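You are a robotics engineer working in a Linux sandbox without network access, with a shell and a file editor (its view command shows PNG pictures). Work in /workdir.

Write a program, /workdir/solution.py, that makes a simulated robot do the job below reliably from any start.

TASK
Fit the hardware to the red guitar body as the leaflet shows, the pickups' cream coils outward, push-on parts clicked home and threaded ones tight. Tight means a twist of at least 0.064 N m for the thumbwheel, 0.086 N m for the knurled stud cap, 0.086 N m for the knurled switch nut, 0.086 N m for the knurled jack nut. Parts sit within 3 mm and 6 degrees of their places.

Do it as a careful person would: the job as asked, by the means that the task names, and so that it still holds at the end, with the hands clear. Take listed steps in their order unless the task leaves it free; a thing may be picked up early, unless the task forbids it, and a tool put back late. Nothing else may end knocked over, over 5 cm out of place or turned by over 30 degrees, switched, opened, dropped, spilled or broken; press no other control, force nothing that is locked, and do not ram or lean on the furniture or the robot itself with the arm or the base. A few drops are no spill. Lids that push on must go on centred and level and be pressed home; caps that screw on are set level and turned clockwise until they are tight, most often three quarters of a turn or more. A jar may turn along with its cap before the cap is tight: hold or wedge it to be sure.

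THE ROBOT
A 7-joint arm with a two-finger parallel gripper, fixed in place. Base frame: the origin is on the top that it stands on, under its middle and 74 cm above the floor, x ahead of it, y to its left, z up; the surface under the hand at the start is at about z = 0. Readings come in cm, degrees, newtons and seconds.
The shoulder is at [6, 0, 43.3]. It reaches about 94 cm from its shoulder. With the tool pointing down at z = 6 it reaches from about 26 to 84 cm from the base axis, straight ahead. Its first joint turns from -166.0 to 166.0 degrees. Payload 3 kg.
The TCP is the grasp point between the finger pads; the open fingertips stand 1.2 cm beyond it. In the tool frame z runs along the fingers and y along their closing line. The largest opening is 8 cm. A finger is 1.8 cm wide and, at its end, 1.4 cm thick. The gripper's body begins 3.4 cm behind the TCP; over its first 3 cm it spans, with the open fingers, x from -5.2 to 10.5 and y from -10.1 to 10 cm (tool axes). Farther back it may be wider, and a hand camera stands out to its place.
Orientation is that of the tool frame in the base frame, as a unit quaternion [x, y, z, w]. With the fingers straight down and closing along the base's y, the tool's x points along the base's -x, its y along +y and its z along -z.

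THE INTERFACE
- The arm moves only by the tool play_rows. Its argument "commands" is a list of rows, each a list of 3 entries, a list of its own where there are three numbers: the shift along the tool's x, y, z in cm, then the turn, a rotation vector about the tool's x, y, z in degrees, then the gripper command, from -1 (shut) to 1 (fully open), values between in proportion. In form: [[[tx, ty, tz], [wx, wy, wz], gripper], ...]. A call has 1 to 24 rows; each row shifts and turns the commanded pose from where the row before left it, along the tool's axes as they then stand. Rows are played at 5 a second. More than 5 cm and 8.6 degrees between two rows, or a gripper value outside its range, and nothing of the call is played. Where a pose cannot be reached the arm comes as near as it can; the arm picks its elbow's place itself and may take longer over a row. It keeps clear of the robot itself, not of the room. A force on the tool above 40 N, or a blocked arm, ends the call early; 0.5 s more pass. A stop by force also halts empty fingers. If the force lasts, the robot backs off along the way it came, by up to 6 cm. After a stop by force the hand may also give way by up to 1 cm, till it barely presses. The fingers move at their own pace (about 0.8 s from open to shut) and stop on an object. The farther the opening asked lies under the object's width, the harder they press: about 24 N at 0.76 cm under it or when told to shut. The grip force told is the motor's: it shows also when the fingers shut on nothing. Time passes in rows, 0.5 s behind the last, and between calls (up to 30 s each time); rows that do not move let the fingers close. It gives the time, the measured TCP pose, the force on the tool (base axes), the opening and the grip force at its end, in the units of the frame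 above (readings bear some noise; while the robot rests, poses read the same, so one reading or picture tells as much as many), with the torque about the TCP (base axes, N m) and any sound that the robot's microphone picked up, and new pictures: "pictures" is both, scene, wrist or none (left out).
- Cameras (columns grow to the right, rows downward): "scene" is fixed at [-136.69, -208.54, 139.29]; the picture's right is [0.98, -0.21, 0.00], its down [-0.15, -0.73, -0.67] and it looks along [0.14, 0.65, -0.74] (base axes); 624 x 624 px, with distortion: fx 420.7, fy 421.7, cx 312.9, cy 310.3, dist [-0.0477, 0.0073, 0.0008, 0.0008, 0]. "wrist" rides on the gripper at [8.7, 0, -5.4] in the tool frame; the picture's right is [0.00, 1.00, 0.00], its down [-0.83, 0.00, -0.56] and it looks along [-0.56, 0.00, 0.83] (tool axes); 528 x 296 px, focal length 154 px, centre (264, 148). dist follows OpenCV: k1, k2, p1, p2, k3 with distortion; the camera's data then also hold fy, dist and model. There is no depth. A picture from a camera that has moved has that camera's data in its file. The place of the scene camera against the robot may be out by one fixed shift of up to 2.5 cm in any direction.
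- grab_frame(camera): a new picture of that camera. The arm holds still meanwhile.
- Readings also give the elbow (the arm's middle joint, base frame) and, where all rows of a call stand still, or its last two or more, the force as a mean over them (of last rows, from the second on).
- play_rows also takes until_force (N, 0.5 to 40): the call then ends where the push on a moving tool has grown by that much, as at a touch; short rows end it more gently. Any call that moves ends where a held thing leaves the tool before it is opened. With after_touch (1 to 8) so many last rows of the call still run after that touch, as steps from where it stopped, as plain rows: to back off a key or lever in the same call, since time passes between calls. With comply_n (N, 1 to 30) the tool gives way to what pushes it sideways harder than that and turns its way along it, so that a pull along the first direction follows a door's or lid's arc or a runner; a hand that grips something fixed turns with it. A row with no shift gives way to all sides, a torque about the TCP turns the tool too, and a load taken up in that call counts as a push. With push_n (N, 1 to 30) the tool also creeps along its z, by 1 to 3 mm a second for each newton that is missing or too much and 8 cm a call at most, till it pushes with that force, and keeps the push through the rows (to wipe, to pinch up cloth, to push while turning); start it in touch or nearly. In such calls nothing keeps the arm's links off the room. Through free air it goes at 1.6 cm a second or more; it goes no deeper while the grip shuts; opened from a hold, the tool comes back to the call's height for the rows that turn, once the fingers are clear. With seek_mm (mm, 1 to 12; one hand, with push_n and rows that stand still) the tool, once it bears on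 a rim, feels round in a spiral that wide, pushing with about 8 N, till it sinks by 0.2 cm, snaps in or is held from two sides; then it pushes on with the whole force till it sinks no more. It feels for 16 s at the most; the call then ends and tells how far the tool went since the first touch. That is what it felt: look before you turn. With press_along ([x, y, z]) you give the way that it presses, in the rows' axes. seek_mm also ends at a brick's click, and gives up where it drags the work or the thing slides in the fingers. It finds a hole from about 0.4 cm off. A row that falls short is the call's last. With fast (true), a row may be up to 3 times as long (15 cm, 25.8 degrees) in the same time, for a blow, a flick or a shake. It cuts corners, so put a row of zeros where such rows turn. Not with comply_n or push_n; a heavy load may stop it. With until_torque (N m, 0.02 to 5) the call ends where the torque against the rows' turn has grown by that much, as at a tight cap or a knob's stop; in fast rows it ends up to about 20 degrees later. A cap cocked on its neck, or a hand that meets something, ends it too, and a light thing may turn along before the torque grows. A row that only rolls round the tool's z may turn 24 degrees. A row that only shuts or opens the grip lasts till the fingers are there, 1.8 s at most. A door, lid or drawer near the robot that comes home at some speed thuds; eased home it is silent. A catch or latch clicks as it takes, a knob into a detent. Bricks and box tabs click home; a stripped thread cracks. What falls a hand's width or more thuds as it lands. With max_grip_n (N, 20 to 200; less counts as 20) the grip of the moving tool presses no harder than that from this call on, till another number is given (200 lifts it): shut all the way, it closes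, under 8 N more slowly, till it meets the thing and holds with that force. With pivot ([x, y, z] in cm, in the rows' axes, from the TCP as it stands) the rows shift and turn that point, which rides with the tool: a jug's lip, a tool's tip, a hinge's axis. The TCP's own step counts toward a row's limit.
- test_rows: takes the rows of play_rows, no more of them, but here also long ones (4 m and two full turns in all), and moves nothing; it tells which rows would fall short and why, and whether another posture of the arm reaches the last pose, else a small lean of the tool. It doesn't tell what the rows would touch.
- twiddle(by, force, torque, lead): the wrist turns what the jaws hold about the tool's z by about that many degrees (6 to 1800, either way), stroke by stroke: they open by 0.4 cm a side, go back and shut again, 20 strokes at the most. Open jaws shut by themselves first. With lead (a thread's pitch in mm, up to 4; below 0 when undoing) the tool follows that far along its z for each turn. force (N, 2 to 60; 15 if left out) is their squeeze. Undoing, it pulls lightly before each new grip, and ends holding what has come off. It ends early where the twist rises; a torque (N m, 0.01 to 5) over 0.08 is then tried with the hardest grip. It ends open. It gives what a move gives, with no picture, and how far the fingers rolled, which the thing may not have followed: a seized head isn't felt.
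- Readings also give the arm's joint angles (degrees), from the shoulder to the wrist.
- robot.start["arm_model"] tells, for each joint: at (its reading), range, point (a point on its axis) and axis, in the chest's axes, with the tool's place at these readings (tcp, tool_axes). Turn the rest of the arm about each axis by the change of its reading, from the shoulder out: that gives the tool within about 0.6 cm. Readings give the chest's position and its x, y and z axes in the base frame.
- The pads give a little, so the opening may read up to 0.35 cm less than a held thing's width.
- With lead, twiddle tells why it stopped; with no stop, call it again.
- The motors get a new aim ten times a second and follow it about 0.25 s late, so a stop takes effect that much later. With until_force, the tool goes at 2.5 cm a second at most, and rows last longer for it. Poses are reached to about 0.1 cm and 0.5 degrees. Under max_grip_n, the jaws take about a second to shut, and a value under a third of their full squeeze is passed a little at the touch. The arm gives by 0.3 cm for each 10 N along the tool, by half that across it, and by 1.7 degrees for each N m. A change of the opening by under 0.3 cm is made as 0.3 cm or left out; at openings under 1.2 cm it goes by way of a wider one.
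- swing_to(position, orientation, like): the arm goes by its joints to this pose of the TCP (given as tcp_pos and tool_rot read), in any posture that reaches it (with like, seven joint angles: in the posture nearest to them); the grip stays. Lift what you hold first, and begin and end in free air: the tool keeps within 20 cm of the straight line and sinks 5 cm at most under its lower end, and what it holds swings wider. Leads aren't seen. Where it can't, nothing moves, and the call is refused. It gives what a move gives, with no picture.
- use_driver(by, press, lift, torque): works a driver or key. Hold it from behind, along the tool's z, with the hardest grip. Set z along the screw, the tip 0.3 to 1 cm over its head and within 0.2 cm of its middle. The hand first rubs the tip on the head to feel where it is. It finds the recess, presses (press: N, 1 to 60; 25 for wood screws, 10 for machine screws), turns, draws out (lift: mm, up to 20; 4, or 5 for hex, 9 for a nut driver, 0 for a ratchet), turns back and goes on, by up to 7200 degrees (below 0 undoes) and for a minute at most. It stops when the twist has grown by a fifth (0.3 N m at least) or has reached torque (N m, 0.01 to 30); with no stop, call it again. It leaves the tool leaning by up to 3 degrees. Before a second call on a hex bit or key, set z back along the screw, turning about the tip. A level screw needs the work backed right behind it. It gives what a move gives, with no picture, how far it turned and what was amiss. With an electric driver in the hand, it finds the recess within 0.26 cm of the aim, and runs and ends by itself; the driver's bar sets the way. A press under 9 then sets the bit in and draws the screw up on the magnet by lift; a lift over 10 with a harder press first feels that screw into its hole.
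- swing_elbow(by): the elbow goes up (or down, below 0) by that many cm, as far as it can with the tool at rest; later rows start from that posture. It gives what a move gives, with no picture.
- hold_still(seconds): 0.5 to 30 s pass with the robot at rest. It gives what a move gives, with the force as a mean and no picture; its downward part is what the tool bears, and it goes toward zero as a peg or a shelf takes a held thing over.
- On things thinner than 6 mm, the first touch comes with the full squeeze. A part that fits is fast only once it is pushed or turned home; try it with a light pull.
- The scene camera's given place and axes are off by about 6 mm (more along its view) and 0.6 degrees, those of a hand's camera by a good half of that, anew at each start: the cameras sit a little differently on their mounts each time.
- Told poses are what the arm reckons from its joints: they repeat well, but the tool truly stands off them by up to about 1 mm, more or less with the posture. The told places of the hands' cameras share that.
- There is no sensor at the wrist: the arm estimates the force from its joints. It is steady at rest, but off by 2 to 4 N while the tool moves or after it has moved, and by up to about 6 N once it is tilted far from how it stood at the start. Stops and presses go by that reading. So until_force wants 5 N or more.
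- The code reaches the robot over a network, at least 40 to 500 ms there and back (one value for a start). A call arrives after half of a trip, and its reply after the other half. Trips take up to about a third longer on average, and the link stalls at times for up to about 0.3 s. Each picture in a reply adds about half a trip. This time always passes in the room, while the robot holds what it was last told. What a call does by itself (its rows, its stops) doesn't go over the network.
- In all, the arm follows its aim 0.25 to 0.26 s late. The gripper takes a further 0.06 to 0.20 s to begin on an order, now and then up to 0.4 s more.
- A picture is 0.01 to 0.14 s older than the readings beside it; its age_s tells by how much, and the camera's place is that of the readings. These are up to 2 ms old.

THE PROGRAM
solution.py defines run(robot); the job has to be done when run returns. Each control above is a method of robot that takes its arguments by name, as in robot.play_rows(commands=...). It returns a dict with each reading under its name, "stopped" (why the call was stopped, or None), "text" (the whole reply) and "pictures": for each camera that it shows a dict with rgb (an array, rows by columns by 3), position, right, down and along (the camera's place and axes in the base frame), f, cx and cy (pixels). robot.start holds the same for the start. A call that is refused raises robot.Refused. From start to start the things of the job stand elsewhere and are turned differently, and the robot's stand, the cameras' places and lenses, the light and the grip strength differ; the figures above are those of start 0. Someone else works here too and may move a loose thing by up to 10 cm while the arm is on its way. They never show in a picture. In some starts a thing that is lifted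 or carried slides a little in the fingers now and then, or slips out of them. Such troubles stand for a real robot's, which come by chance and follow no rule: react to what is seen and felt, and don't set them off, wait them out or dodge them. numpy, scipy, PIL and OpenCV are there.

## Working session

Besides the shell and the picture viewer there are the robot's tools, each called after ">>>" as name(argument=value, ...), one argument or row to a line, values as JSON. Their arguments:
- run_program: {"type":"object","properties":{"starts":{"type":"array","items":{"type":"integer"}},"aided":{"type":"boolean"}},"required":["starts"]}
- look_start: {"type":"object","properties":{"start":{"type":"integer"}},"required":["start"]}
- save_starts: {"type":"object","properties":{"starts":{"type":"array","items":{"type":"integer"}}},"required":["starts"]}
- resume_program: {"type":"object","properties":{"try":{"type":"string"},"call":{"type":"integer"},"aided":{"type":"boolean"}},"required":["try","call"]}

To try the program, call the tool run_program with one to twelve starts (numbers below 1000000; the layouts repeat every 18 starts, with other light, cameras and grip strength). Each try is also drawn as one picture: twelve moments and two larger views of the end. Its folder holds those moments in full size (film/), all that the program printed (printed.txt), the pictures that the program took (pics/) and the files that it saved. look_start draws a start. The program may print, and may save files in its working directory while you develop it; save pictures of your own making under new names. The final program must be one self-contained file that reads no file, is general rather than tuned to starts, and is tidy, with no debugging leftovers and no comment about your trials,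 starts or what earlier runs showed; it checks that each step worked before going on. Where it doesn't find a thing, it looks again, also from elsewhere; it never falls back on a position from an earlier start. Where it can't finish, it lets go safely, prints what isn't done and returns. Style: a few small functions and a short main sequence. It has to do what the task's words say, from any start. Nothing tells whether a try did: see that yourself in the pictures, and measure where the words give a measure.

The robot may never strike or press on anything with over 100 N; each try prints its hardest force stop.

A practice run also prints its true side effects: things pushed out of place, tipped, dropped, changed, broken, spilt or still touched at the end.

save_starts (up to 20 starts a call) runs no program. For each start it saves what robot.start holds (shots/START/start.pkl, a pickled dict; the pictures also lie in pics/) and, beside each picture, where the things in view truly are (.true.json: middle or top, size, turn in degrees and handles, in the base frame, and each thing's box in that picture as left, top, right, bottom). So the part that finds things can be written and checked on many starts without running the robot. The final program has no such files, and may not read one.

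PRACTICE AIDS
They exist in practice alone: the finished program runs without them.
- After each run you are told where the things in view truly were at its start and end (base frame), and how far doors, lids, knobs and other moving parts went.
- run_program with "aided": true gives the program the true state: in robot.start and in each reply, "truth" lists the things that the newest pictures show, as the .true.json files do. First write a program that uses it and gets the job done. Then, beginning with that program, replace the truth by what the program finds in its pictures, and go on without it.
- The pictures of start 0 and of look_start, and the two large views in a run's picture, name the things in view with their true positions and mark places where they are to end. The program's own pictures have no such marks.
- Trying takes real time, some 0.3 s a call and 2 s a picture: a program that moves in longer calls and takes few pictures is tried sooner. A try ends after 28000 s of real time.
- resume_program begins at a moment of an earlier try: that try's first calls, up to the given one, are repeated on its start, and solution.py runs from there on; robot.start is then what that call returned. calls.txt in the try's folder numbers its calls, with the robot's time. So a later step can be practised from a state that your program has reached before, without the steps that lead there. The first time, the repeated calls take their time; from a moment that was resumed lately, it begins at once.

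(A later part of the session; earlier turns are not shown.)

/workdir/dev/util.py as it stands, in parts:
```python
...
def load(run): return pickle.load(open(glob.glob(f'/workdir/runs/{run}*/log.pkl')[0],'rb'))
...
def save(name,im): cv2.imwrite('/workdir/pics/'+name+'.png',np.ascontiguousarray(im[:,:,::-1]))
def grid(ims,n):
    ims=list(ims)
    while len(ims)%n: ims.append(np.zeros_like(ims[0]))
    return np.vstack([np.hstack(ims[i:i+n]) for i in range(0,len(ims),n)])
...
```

```bash
cd /workdir; cut -c1-250 runs/026_start14/dbg.txt | sed -n '1,400p' | grep -v "^found" | tail -n +40
```

```text
  . 46 t45.0 play_rows 1  [ 15.71 -35.93  20.74] F [-1.0, 0.2, -1.7] w 8.01 g 0.1 q [-75  13   1 137   0  63   0]  
  . pic 5
  . 49 t47.1 play_rows 1  [ 15.7  -35.93  20.73] F [-1.0, 0.2, -1.7] w 8.01 g 0.1 q [-75  13   1 137   0  63   0]  
  . 50 t48.0 play_rows 1  [ 15.7  -35.93  20.73] F [-1.0, 0.2, -1.7] w 8.01 g 0.1 q [-75  13   1 137   0  63   0]  
  . 51 t49.8 swing_to   [ -5.53 -35.35  20.61] F [-0.3, -0.7, -1.0] w 8.01 g 0.1 q [-104   13   -3  137    0   63    0]  
  . 52 t50.7 play_rows 1  [ -5.49 -35.44  20.77] F [-1.6, -0.2, -1.8] w 8.01 g 0.0 q [-104   13   -3  137    0   63    0]  
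  . 53 t51.5 play_rows 1  [ -5.51 -35.31  20.61] F [-1.2, -0.6, -1.2] w 8.01 g 0.1 q [-104   13   -3  136    1   64    0]  
  . pic 6
  . 56 t56.2 play_rows 1  [ -5.5  -35.31  20.61] F [-1.3, -0.6, -1.3] w 8.01 g 0.1 q [-104   13   -3  136    1   64    0]  
  . 57 t57.0 play_rows 1  [ -5.5  -35.31  20.61] F [-1.3, -0.6, -1.3] w 8.01 g 0.2 q [-104   13   -3  136    1   64    0]  
  . 58 t59.2 swing_to   [ 11.31 -60.4   19.47] F [-2.0, 0.0, -2.0] w 8.01 g 0.0 q [-87  42   3  89  -2  73   1]  
  . 59 t60.1 play_rows 1  [ 11.27 -60.29  19.33] F [-2.1, 0.0, -1.6] w 8.01 g 0.1 q [-87  41   3  90  -2  72   1]  
  . 60 t61.0 play_rows 1  [ 11.25 -60.44  19.45] F [-2.5, 0.1, -1.6] w 8.01 g 0.1 q [-87  42   3  89  -1  73   1]  
  . pic 7
  . 63 t63.4 play_rows 1  [ 11.28 -60.43  19.47] F [-2.1, 0.1, -1.5] w 8.01 g 0.0 q [-87  42   3  89  -1  73   1]  
  . 64 t65.5 play_rows 7  [  9.04 -35.47  19.52] F [-1.9, -0.6, -2.5] w 8.01 g 0.0 q [-85   8   0 147   0  49   0]  
  . 65 t67.9 swing_to   [ 46.66 -28.5   20.02] F [-1.8, -0.9, -0.9] w 8.01 g 0.1 q [-35  25   0 118   0  61   0]  
  . 66 t70.2 swing_to   [64.48 15.72 19.37] F [-1.7, 0.8, -1.0] w 8.01 g 0.0 q [14 42  0 89  0 73  0]  
  . 67 t71.1 play_rows 1  [64.54 15.61 19.44] F [-1.3, 0.3, -0.7] w 8.01 g 0.0 q [14 41  0 90  0 72  0]  
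  . 68 t71.9 play_rows 1  [64.63 15.77 19.47] F [-1.2, 0.4, -0.7] w 8.01 g 0.0 q [14 41  0 89  0 73  0]  
  . pic 8
survey [ 0.06 -0.15  0.1  -0.43  0.04 -0.02] [] body [39.18 -5.57] -133.1 boards [array([ 21.38, -32.99]), array([65.58, 12.88])]
  . 71 t85.2 play_rows 1  [64.63 15.76 19.46] F [-1.2, 0.5, -0.7] w 8.01 g 0.1 q [14 41  0 89  0 73  0]  
  . 72 t86.1 play_rows 1  [64.63 15.76 19.46] F [-1.2, 0.5, -0.6] w 8.01 g 0.1 q [14 41  0 89  0 73  0]  
  . 73 t88.8 swing_to   [42.11 -8.32 13.  ] F [-0.4, 0.0, -2.0] w 8.01 g 0.1 q [-15  16   1 158  -6   4  34]  
  . 74 t89.7 play_rows 1  [42.14 -8.33 12.99] F [-0.9, -0.3, -2.5] w 8.01 g 0.1 q [-17  16   2 158  -5   5  33]  
  . 75 t90.5 play_rows 1  [42.11 -8.24 12.96] F [-1.1, -1.2, -2.8] w 8.01 g 0.0 q [-15  16   1 158  -6   4  35]  
  . pic 9
  . 78 t94.8 play_rows 11  [42.09 -8.33 12.99] F [-0.3, -0.5, -1.0] w 8.01 g 0.1 q [-32  17  11 157 -33   6 -24]  
  . pic 10
  . 81 t99.1 play_rows 11  [42.07 -8.31 13.  ] F [-1.9, 0.1, -0.6] w 8.01 g 0.0 q [-51  20  26 154 -53  11 -90]  
  . pic 11
  . 84 t103.3 play_rows 11  [42.09 -8.28 13.  ] F [-0.6, -0.7, -1.0] w 8.01 g 0.0 q [ -64   24   38  153  -64   16 -162]  
  . pic 12
calibrate [ 0.09 -0.1   0.09 -0.39  0.03 -0.01] [39.18 -5.54 -0.  ] [   0.04    0.06 -133.02] 0.68 [0.03 0.01 0.05 0.04 0.03 0.39 0.06 0.03 0.04 0.04 0.22 0.32]
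==== step 0 thumbwheel call 86 real 80
  . 87 t106.8 play_rows 3  [42.1  -8.27 13.  ] F [-0.6, -0.7, -1.0] w 2.87 g 0.2 q [ -64   24   38  153  -64   16 -162]  
  . 88 t107.7 play_rows 1  [42.1  -8.27 13.  ] F [-0.6, -0.7, -1.1] w 2.87 g 0.1 q [ -64   24   38  153  -64   16 -162]  
  . 89 t108.5 play_rows 1  [42.1  -8.27 13.  ] F [-0.6, -0.7, -1.1] w 2.87 g 0.1 q [ -64   24   38  153  -64   16 -162]  
  . 90 t110.8 swing_to   [58.18  0.22 10.24] F [-1.9, -1.0, -2.1] w 2.87 g 0.1 q [ -22   35   18  126  -32   24 -100]  
  . 91 t113.2 swing_to   [66.95 22.57  9.72] F [-1.9, -0.6, -0.8] w 2.87 g 0.1 q [ 19  47   0 100   0  32 -39]  
  . 92 t114.1 play_rows 1  [66.95 22.59  9.71] F [-2.0, -0.4, -0.7] w 2.87 g 0.2 q [ 19  47   0 100   0  32 -39]  
  . 93 t114.9 play_rows 1  [66.97 22.6   8.9 ] F [-2.2, 0.3, -0.6] w 2.87 g 0.0 q [ 20  48   0 100   0  31 -38]  
  . pic 13
again thumbwheel 0.75 [65.48 20.01  1.7 ] moved [0.03 0.01] support 0.37 like 0.75 | off [ 0.08 -0.09] foot 0.00 yaw 0.0 tilt 0
plan thumbwheel 4.4 True [65.48 20.01  2.4 ] [ 0.  0. -1.] 2.85
  . 96 t118.0 play_rows 3  [65.56 20.08  5.44] F [-2.7, 0.7, -2.2] w 2.87 g 0.0 q [ 18  50   0 103   0  26 -40]  
  . pic 14
hover like 0.71 [-0.09  0.09]
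  . 99 t121.6 play_rows 8 {'until_force': 8} [65.47 20.    2.39] F [-1.7, -0.7, -0.9] w 2.87 g 0.1 q [ 18  55   0 100  -1  24 -40]  
  . 100 t123.3 play_rows 3  [65.47 20.01  2.4 ] F [-2.1, -0.7, -0.5] w 1.7 g 31.9 q [ 18  55   0 100  -1  24 -40]  
  . 101 t124.9 play_rows 5  [65.47 19.99  5.35] F [-2.1, 1.5, -2.9] w 1.7 g 32.2 q [ 17  50   0 103  -1  26 -40]  
  . 102 t126.1 play_rows 2  [65.48 19.98  9.7 ] F [-1.2, -0.1, -3.0] w 1.7 g 31.7 q [ 17  44   0 106  -1  29 -40]  
  . 103 t127.0 play_rows 1  [65.48 19.98  9.69] F [-1.6, -0.2, -2.9] w 1.7 g 31.8 q [ 17  44   0 106  -1  29 -40]  
  . 104 t129.1 swing_to   [45.88 -3.8   9.67] F [-1.2, -0.5, -3.2] w 1.7 g 31.9 q [ -5  25   0 151   0   3 -52]  
  . 105 t129.9 play_rows 1  [46.   -3.66  9.69] F [-1.0, -0.4, -3.4] w 1.7 g 32.1 q [ -5  25   0 151   0   3 -52]  
  . 106 t130.8 play_rows 1  [45.82 -3.75  8.05] F [-2.2, 0.1, -1.0] w 1.7 g 31.8 q [ -5  28   0 150   0   0 -52]  
  . pic 15
held [-0.08 -0.   -0.01] [-0.    0.12 -0.  ] support 0.4 spread [0.14 0.03 0.09 0.   2.08 0.  ] | off [-0.    0.01] foot 0.09 yaw -0.0 tilt 3
body [-0.02 -0.  ] 0.01 [-0.01  0.05 -0.01] support 0.78 spread [0.01 0.02 0.01 0.06 0.07 0.15]
  . 109 t133.1 play_rows 1  [45.87 -3.86  7.94] F [-2.2, 0.0, -1.1] w 1.7 g 31.8 q [ -5  29   0 150   0   0 -52]  
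  . 110 t137.0 play_rows 17 {'until_force': 6} [45.83 -3.83  5.85] F [-1.9, 1.0, -0.2] w 1.68 g 32.5 q [ -4  33   0 148   0  -2 -52] stopped in row 17: the force on the tool changed by as much as was asked; the commanded pose now lies on the r 
touch thumbwheel True False [-0.   -0.02  0.05]
  . 111 t138.3 play_rows 3 {'push_n': 5} [45.83 -3.83  5.85] F [-3.2, 1.1, 5.1] w 1.68 g 31.7 q [ -4  33   0 148   0  -2 -52]  
pressed False [-0.   -0.02  0.05]
  . 112 t140.2 play_rows 3  [45.82 -3.83  5.84] F [-1.7, 1.1, -0.5] w 2.89 g 0.1 q [ -4  33   0 148   0  -2 -52]  
  . 113 t141.4 play_rows 3  [45.9  -3.86  7.77] F [-2.1, -0.3, -3.3] w 2.89 g 0.2 q [ -5  29   0 150   0   0 -52]  
  . 114 t142.9 play_rows 3  [45.92 -3.85  7.76] F [-1.9, -0.9, -3.3] w 2.58 g 0.1 q [ -5  29   0 150   0   0 -52]  
  . 115 t143.7 play_rows 1  [45.88 -3.73  8.64] F [-1.1, -0.7, -2.8] w 2.58 g 0.0 q [ -5  27   0 150   0   1 -52]  
  . pic 16
body [ 0.01 -0.02] -0.0 [-0.02  0.05 -0.04] support 0.84 spread [0.01 0.02 0.01 0.07 0.07 0.15]
  . 118 t146.0 play_rows 1  [45.89 -3.76  8.64] F [-1.5, -0.6, -2.8] w 2.58 g 0.1 q [ -5  27   0 150   0   1 -52]  
  . 119 t148.2 play_rows 8 {'until_force': 8} [45.93 -3.75  5.59] F [-2.5, -1.0, -1.6] w 2.58 g 0.1 q [ -4  33   0 148   0  -2 -51]  
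  . 120 t149.1 play_rows 1  [45.83 -3.79  5.6 ] F [-2.5, -0.9, -1.7] w 2.58 g 0.0 q [ -5  33   0 148   0  -2 -52]  
  . 121 t192.6 twiddle  {'by': 720, 'force': 60, 'torque': 0.083, 'lead': 0.01} [45.89 -3.78  5.5 ] F [-0.4, -0.2, -1.5] w 2.75 g 0.2 q [ 16  36 -10 141  66   6  75]  fingers rolled: 720.0 / strokes: 5
  . 122 t194.9 play_rows 23  [45.82 -3.71  5.56] F [-2.6, -0.6, -2.2] w 2.75 g 0.1 q [ 52  48 -41 139  90  30 118]  out of reach, approached as far as the arm can: row 8 (row 8: joint 7 at its end (1 is at the shoulder); short by 0.0 cm and 7.0 degre
  . 123 t256.4 twiddle  {'by': 720, 'force': 60, 'torque': 0.083, 'lead': 0.01} [45.92 -3.73  5.45] F [-2.2, -0.9, -1.9] w 2.65 g 0.1 q [  2  34   1 144  47   0 -37]  fingers rolled: 720.0 / strokes: 6
  . 124 t258.4 play_rows 7  [45.88 -3.76  5.62] F [-1.8, -0.1, -1.7] w 2.65 g 0.0 q [ -1  33   0 147  20  -1 -69]  
  . 125 t310.1 twiddle  {'by': 720, 'force': 60, 'torque': 0.083, 'lead': 0.01} [45.95 -3.83  5.43] F [-1.3, 0.3, -3.0] w 2.7 g 0.2 q [  8  35  -3 143  52   3  22] the twist at the wrist rose to the torque asked for fingers rolled: 674.0 / strokes: 6
turns thumbwheel 5.87 True
  . 126 t311.3 play_rows 3  [45.95 -3.82  8.41] F [-0.8, -0.6, -2.3] w 2.7 g 0.1 q [ 14  29 -10 146  48   7  26]  
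  . 127 t312.7 play_rows 3  [45.9  -3.82  8.42] F [-0.7, -0.1, -2.4] w 2.7 g 0.1 q [ 14  29  -9 146  48   7  26]  
  . 128 t313.5 play_rows 1  [45.94 -3.82  9.73] F [-0.6, 0.3, -2.7] w 2.7 g 0.0 q [ 16  27 -13 147  46   8  28]  
  . 129 t314.4 play_rows 1  [45.86 -3.84  9.73] F [-0.6, 0.4, -2.6] w 2.7 g 0.0 q [ 16  27 -12 147  46   8  28]  
  . 130 t317.0 swing_to   [48.01 -1.54 12.35] F [-1.3, -0.9, -1.9] w 2.7 g 0.1 q [  0  21   0 149   2   9 -50]  
  . 131 t317.9 play_rows 1  [47.9  -1.59 12.23] F [-1.4, -0.9, -1.4] w 2.7 g 0.0 q [  0  21   0 149   2   8 -50]  
  . 132 t318.8 play_rows 1  [47.89 -1.57 12.34] F [-1.3, -1.1, -1.4] w 2.7 g 0.1 q [ -1  21   0 150   2   8 -51]  
  . pic 17
seated thumbwheel [0.02 0.02 0.03] -0.0 support 0.4 like 0.54 | off [0.   0.03] foot 0.00 yaw 0.0 tilt 0
==== step 1 thumbwheel call 134 real 270
  . 135 t322.6 play_rows 9  [42.73 -6.05 20.69] F [-0.6, 1.0, -2.7] w 2.7 g 0.0 q [  7  14 -16 136   4  63  -2]  
  . pic 18
end
real 272 cpu 17
```

```bash
cd /workdir; grep -v "^  \. " runs/026_start3/dbg.txt | cut -c1-250; grep -v "^  \. " runs/026_start0/dbg.txt | cut -c1-250 | head -70
```

```text
found control plate 0.68 [50.5 37.   1.7]
found pickup ring 0.54 [ 37.5 -33.4   1.7]
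found pickup ring 0.54 [ 43.5 -33.4   1.7]
found pickup 0.58 [ -1.7 -28.6   0. ]
found pickup 0.52 [ 23.5 -36.2   0. ]
found tailpiece 0.58 [ 3.1 30.   0. ]
found switch disc 0.75 [44.5 40.6  1.7]
found jack plate 0.78 [44.3 32.6  1.7]
found cream knob 0.58 [  1.1 -19.6   0. ]
found cream knob 0.56 [  9.9 -45.6   0. ]
found black knob 0.41 [ 23.9 -43.    0. ]
found black knob 0.41 [ 23.1 -29.6   0. ]
found thumbwheel 0.65 [38.9 37.2  1.7]
found thumbwheel 0.65 [39.1 42.2  1.7]
found switch nut 0.43 [ 31.7 -29.6   1.7]
found switch tip 0.45 [ 19.5 -45.4   0. ]
found bridge 0.53 [25.5 26.8  0. ]
found stud cap 0.67 [19.3 37.2  0. ]
found stud cap 0.63 [16.5 25.6  0. ]
found jack nut 0.34 [38.9 32.2  1.7]
survey [-0.16 -0.15 -0.11  0.09 -0.2  -0.13] [] body [29.85  0.02] -93.0 boards [array([ 38.03, -33.45]), array([44.9 , 37.17])]
calibrate [-0.23 -0.13 -0.12  0.12 -0.16 -0.09] [29.85 -0.02 -0.  ] [ -0.04   0.01 -93.08] 0.73 [0.03 0.01 0.05 0.04 0.03 0.39 0.06 0.03 0.04 0.04 0.22 0.32]
==== step 0 thumbwheel call 91 real 80
again thumbwheel 0.72 [39.11 42.27  1.7 ] moved [0.01 0.07] support 0.46 like 0.75 | off [ 0.01 -0.03] foot 0.00 yaw 0.0 tilt 0
plan thumbwheel 5.0 True [39.11 42.27  2.4 ] [ 0.  0. -1.] 2.85
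hover like 0.73 [-0.   -0.05]
held [0.01 0.01 0.  ] [ 0.    0.03 -0.  ] support 0.32 spread [0.14 0.04 0.09 0.   1.99 0.  ] | off [-0.04  0.03] foot 0.02 yaw 0.0 tilt 2
body [-0.03  0.04] -0.0 [-0.05 -0.    0.1 ] support 0.75 spread [0.02 0.01 0.01 0.07 0.04 0.08]
touch thumbwheel True False [-0.01 -0.05 -0.05]
pressed False [-0.01 -0.05 -0.05]
body [-0.02 -0.05] -0.01 [-0.05 -0.01 -0.05] support 0.74 spread [0.02 0.01 0.01 0.07 0.05 0.08]
turns thumbwheel 4.67 True
seated thumbwheel [-0.02 -0.04  0.04] 0.0 support 0.45 like 0.55 | off [ 0.01 -0.03] foot -0.10 yaw -0.0 tilt 0
==== step 1 thumbwheel call 141 real 264
end
real 269 cpu 12
found control plate 0.34 [49.6 68.3  0. ]
found pickup ring 0.58 [55.6 -0.5  1.7]
found pickup ring 0.57 [49.8 -1.1  1.7]
found pickup 0.5 [ 29.4 -12.9   0. ]
found pickup 0.46 [28.2 -2.9  0. ]
found tailpiece 0.65 [ 6.4 60.3  0. ]
found switch disc 0.19 [53.  -1.7  1.7]
found jack plate 0.67 [43.8 62.7  0. ]
found cream knob 0.54 [ 11.4 -15.9   0. ]
found cream knob 0.51 [19.6  2.5  0. ]
found black knob 0.42 [ 20.  -23.7   0. ]
found black knob 0.26 [22.8  8.3  0. ]
found thumbwheel 0.6 [37.4 66.7  0. ]
found thumbwheel 0.35 [43.6  2.3  1.7]
found switch tip 0.55 [42.8  0.1  0.8]
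found bridge 0.51 [15.6 66.1  0. ]
found stud cap 0.67 [14.6 59.5  0. ]
found stud cap 0.35 [60.4  9.5  0. ]
found jack nut 0.39 [38.  61.5  0. ]
survey [-0.04 -0.07  0.07  0.01  0.07 -0.02] ['switch nut'] body [32.04 33.16] -94.6 boards [array([50.15, -1.01])]
calibrate [ 0.01  0.01  0.07 -0.02  0.04 -0.05] [32.05 33.28 -0.  ] [  0.02   0.07 -94.61] 0.7 [0.03 0.01 0.05 0.04 0.03 0.39 0.06 0.03 0.04 0.04 0.22 0.32]
==== step 0 thumbwheel call 81 real 67
again thumbwheel 0.39 [43.85  2.51  1.7 ] moved [0.25 0.21] support 0.3 like 0.38 
plan thumbwheel 4.7 True [43.85  2.51  2.4 ] [ 0.  0. -1.] 2.85
hover like 0.34 [0.05 0.07]
held [-0.13 -0.   -0.03] [-0.   -3.14 -0.  ] support 0.3 spread [0.15 0.04 0.09 0.   2.47 0.  ] | off [ -0.81 -27.1 ] foot 5.64 yaw 0.0 tilt 0
body [0. 0.] -0.01 [-0.06  0.08  0.06] support 0.82 spread [0.01 0.02 0.01 0.07 0.07 0.17]
touch thumbwheel False False [ 0.    0.07 -0.3 ]
pressed False [ 0.01  0.08 -0.35]
body [ 0.   -0.02] -0.0 [-0.09  0.08 -0.02] support 0.82 spread [0.01 0.02 0.01 0.07 0.07 0.16]
TROUBLE something is in the way of the fingers
found control plate 0.14 [54.  11.9  0. ]
found pickup ring 0.19 [27.8 -8.1  0. ]
found pickup ring 0.14 [ 26.2 -16.5   0. ]
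found pickup 0.48 [28.4 -2.9  0. ]
found pickup 0.25 [ 31.  -11.9   0. ]
found tailpiece 0.13 [14.2 59.7  0. ]
found switch disc 0.26 [ 11.4 -15.5   0. ]
found jack plate 0.37 [37.  13.1  0. ]
found cream knob 0.49 [19.8  2.5  0. ]
found cream knob 0.33 [22.8  8.5  0. ]
found black knob 0.47 [ 20.  -23.7   0. ]
found black knob 0.13 [36.4 37.5  4.2]
found thumbwheel 0.12 [20.2 53.3  0. ]
found switch tip 0.25 [22.  47.7  4.2]
found bridge 0.17 [43.  16.3  4.2]
found stud cap 0.21 [28.2 43.1  4.2]
found stud cap 0.18 [29.  38.1  4.2]
survey [ 0.01  0.01  0.07 -0.02  0.04 -0.05] ['thumbwheel', 'switch nut', 'jack nut'] body [32.03 33.21] -94.6 boards []
TROUBLE the arm has no clear way
found control plate 0.26 [59.  21.1  1.7]
found pickup ring 0.18 [27.8 -8.3  0. ]
found pickup ring 0.14 [ 26.  -16.7   0. ]
found pickup 0.47 [28.2 -2.9  0. ]
found pickup 0.42 [ 30.  -13.7   0. ]
found tailpiece 0.17 [51.4 30.3  0. ]
found switch disc 0.27 [ 11.2 -15.5   0. ]
found jack plate 0.34 [ 20.2 -23.5   0. ]
found cream knob 0.51 [19.6  2.5  0. ]
found cream knob 0.33 [22.8  8.3  0. ]
found black knob 0.14 [47.  31.1  0. ]
found black knob 0.13 [42.2 22.9  4.2]
found thumbwheel 0.1 [35.8 37.7  4.2]
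found switch tip 0.24 [22.6 39.5  4.2]
found bridge 0.21 [45.6 34.3  4.2]
found stud cap 0.25 [36.  42.9  4.2]
found stud cap 0.22 [28.  38.9  4.2]
found jack nut 0.15 [56.2 18.3  1.7]
survey [ 0.01  0.01  0.07 -0.02  0.04 -0.05] ['thumbwheel', 'switch nut'] body [32.04 33.18] -94.6 boards [array([61.16, 19.98])]
again thumbwheel 0.17 [37.21 38.87  4.2 ] moved [1.41 1.17] support 0.22 like 0.12 | off [  0.21 -27.13] foot 2.50 yaw -0.0 tilt 0
```

```bash
cd /workdir; grep -n "twiddle" -B1 -A1 runs/026_start3/dbg.txt | cut -c1-330; cd dev; python -c "
from util import *
L=load('026_start0')
print([(i,l['by'][-2:],l['tcp'].round().tolist()) for i,l in enumerate(L[:30])])
save('a',grid([l['pic']['rgb'] for l in L[:9]+L[17:26]],3))"
```

```text
139-  . 127 t167.2 play_rows 1  [33.83  5.66  5.56] F [3.0, 1.2, 2.2] w 2.57 g 0.0 q [ -14   34    8  148 -118    5  -50]  
140:  . 128 t211.1 twiddle  {'by': 720, 'force': 60, 'torque': 0.083, 'lead': 0.01} [33.86  5.67  5.57] F [2.9, 0.0, 0.3] w 2.66 g 0.1 q [ -57   46   41  154 -111   31  106]  fingers rolled: 720.0 / strokes: 5
141-  . 129 t213.2 play_rows 23  [33.84  5.53  5.57] F [3.1, 0.5, 1.0] w 2.66 g 0.1 q [-105   98   52  160 -127   86  118]  out of reach, approached as far as the arm can: row 6 (row 6: joint 2, 7 at its end (1 is at the shoulder); short by 0.1 cm and 5.0 degrees)
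142:  . 130 t275.5 twiddle  {'by': 720, 'force': 60, 'torque': 0.083, 'lead': 0.01} [33.82  5.63  5.45] F [2.9, 0.2, 1.2] w 2.69 g 0.1 q [ -55   45   40  153 -110   29  108]  fingers rolled: 720.0 / strokes: 6
143-  . 131 t277.4 play_rows 23  [33.88  5.56  5.46] F [2.7, -0.8, 1.6] w 2.69 g 0.1 q [-105   98   52  160 -128   87  118]  out of reach, approached as far as the arm can: row 6 (row 6: joint 2, 7 at its end (1 is at the shoulder); short by 0.1 cm and 6.0 degrees)
144:  . 132 t313.7 twiddle  {'by': 720, 'force': 60, 'torque': 0.083, 'lead': 0.01} [33.75  5.64  5.42] F [0.1, -0.6, 1.3] w 2.74 g 0.0 q [ -61   48   44  154 -111   34   -4] the twist at the wrist rose to the torque asked for fingers rolled: 240.0 / strokes: 4
145-turns thumbwheel 4.67 True
[(0, ['survey', 'look_round'], [6.0, 37.0, 21.0]), (1, ['survey', 'look_round'], [26.0, 31.0, 21.0]), (2, ['survey', 'look_round'], [40.0, 15.0, 21.0]), (3, ['survey', 'look_round'], [43.0, -6.0, 21.0]), (4, ['survey', 'look_round'], [34.0, -25.0, 21.0]), (5, ['survey', 'look_round'], [16.0, -36.0, 21.0]), (6, ['survey', 'look_round'], [-6.0, -35.0, 21.0]), (7, ['survey', 'look_round'], [32.0, 55.0, 19.0]), (8, ['run', 'calibrate'], [36.0, 33.0, 13.0]), (9, ['run', 'calibrate'], [36.0, 33.0, 13.0]), (10, ['run', 'calibrate'], [36.0, 33.0, 13.0]), (11, ['run', 'calibrate'], [36.0, 33.0, 13.0]), (12, ['fetch', 'approach'], [46.0, 4.0, 9.0]), (13, ['fetch', 'approach'], [44.0, 2.0, 5.0]), (14, ['place', 'aim'], [36.0, 39.0, 8.0]), (15, ['do_step', 'tighten'], [36.0, 39.0, 9.0]), (16, ['survey', 'look_round'], [17.0, 36.0, 17.0]), (17, ['survey', 'look_round'], [34.0, 24.0, 17.0]), (18, ['survey', 'look_round'], [43.0, 5.0, 17.0]), (19, ['survey', 'look_round'], [39.0, -16.0, 17.0]), (20, ['survey', 'look_round'], [25.0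, -32.0, 17.0]), (21, ['survey', 'look_round'], [5.0, -37.0, 17.0]), (22, ['survey', 'look_round'], [-15.0, -31.0, 17.0]), (23, ['survey', 'look_round'], [11.0, 37.0, 17.0]), (24, ['survey', 'look_round'], [30.0, 28.0, 17.0]), (25, ['survey', 'look_round'], [42.0, 10.0, 17.0]), (26, ['survey', 'look_round'], [42.0, -11.0, 17.0]), (27, ['survey', 'look_round'], [30.0, -29.0, 17.0]), (28, ['survey', 'look_round'], [11.0, -37.0, 17.0]), (29, ['survey', 'look_round'], [-10.0, -33.0, 17.0])]
```

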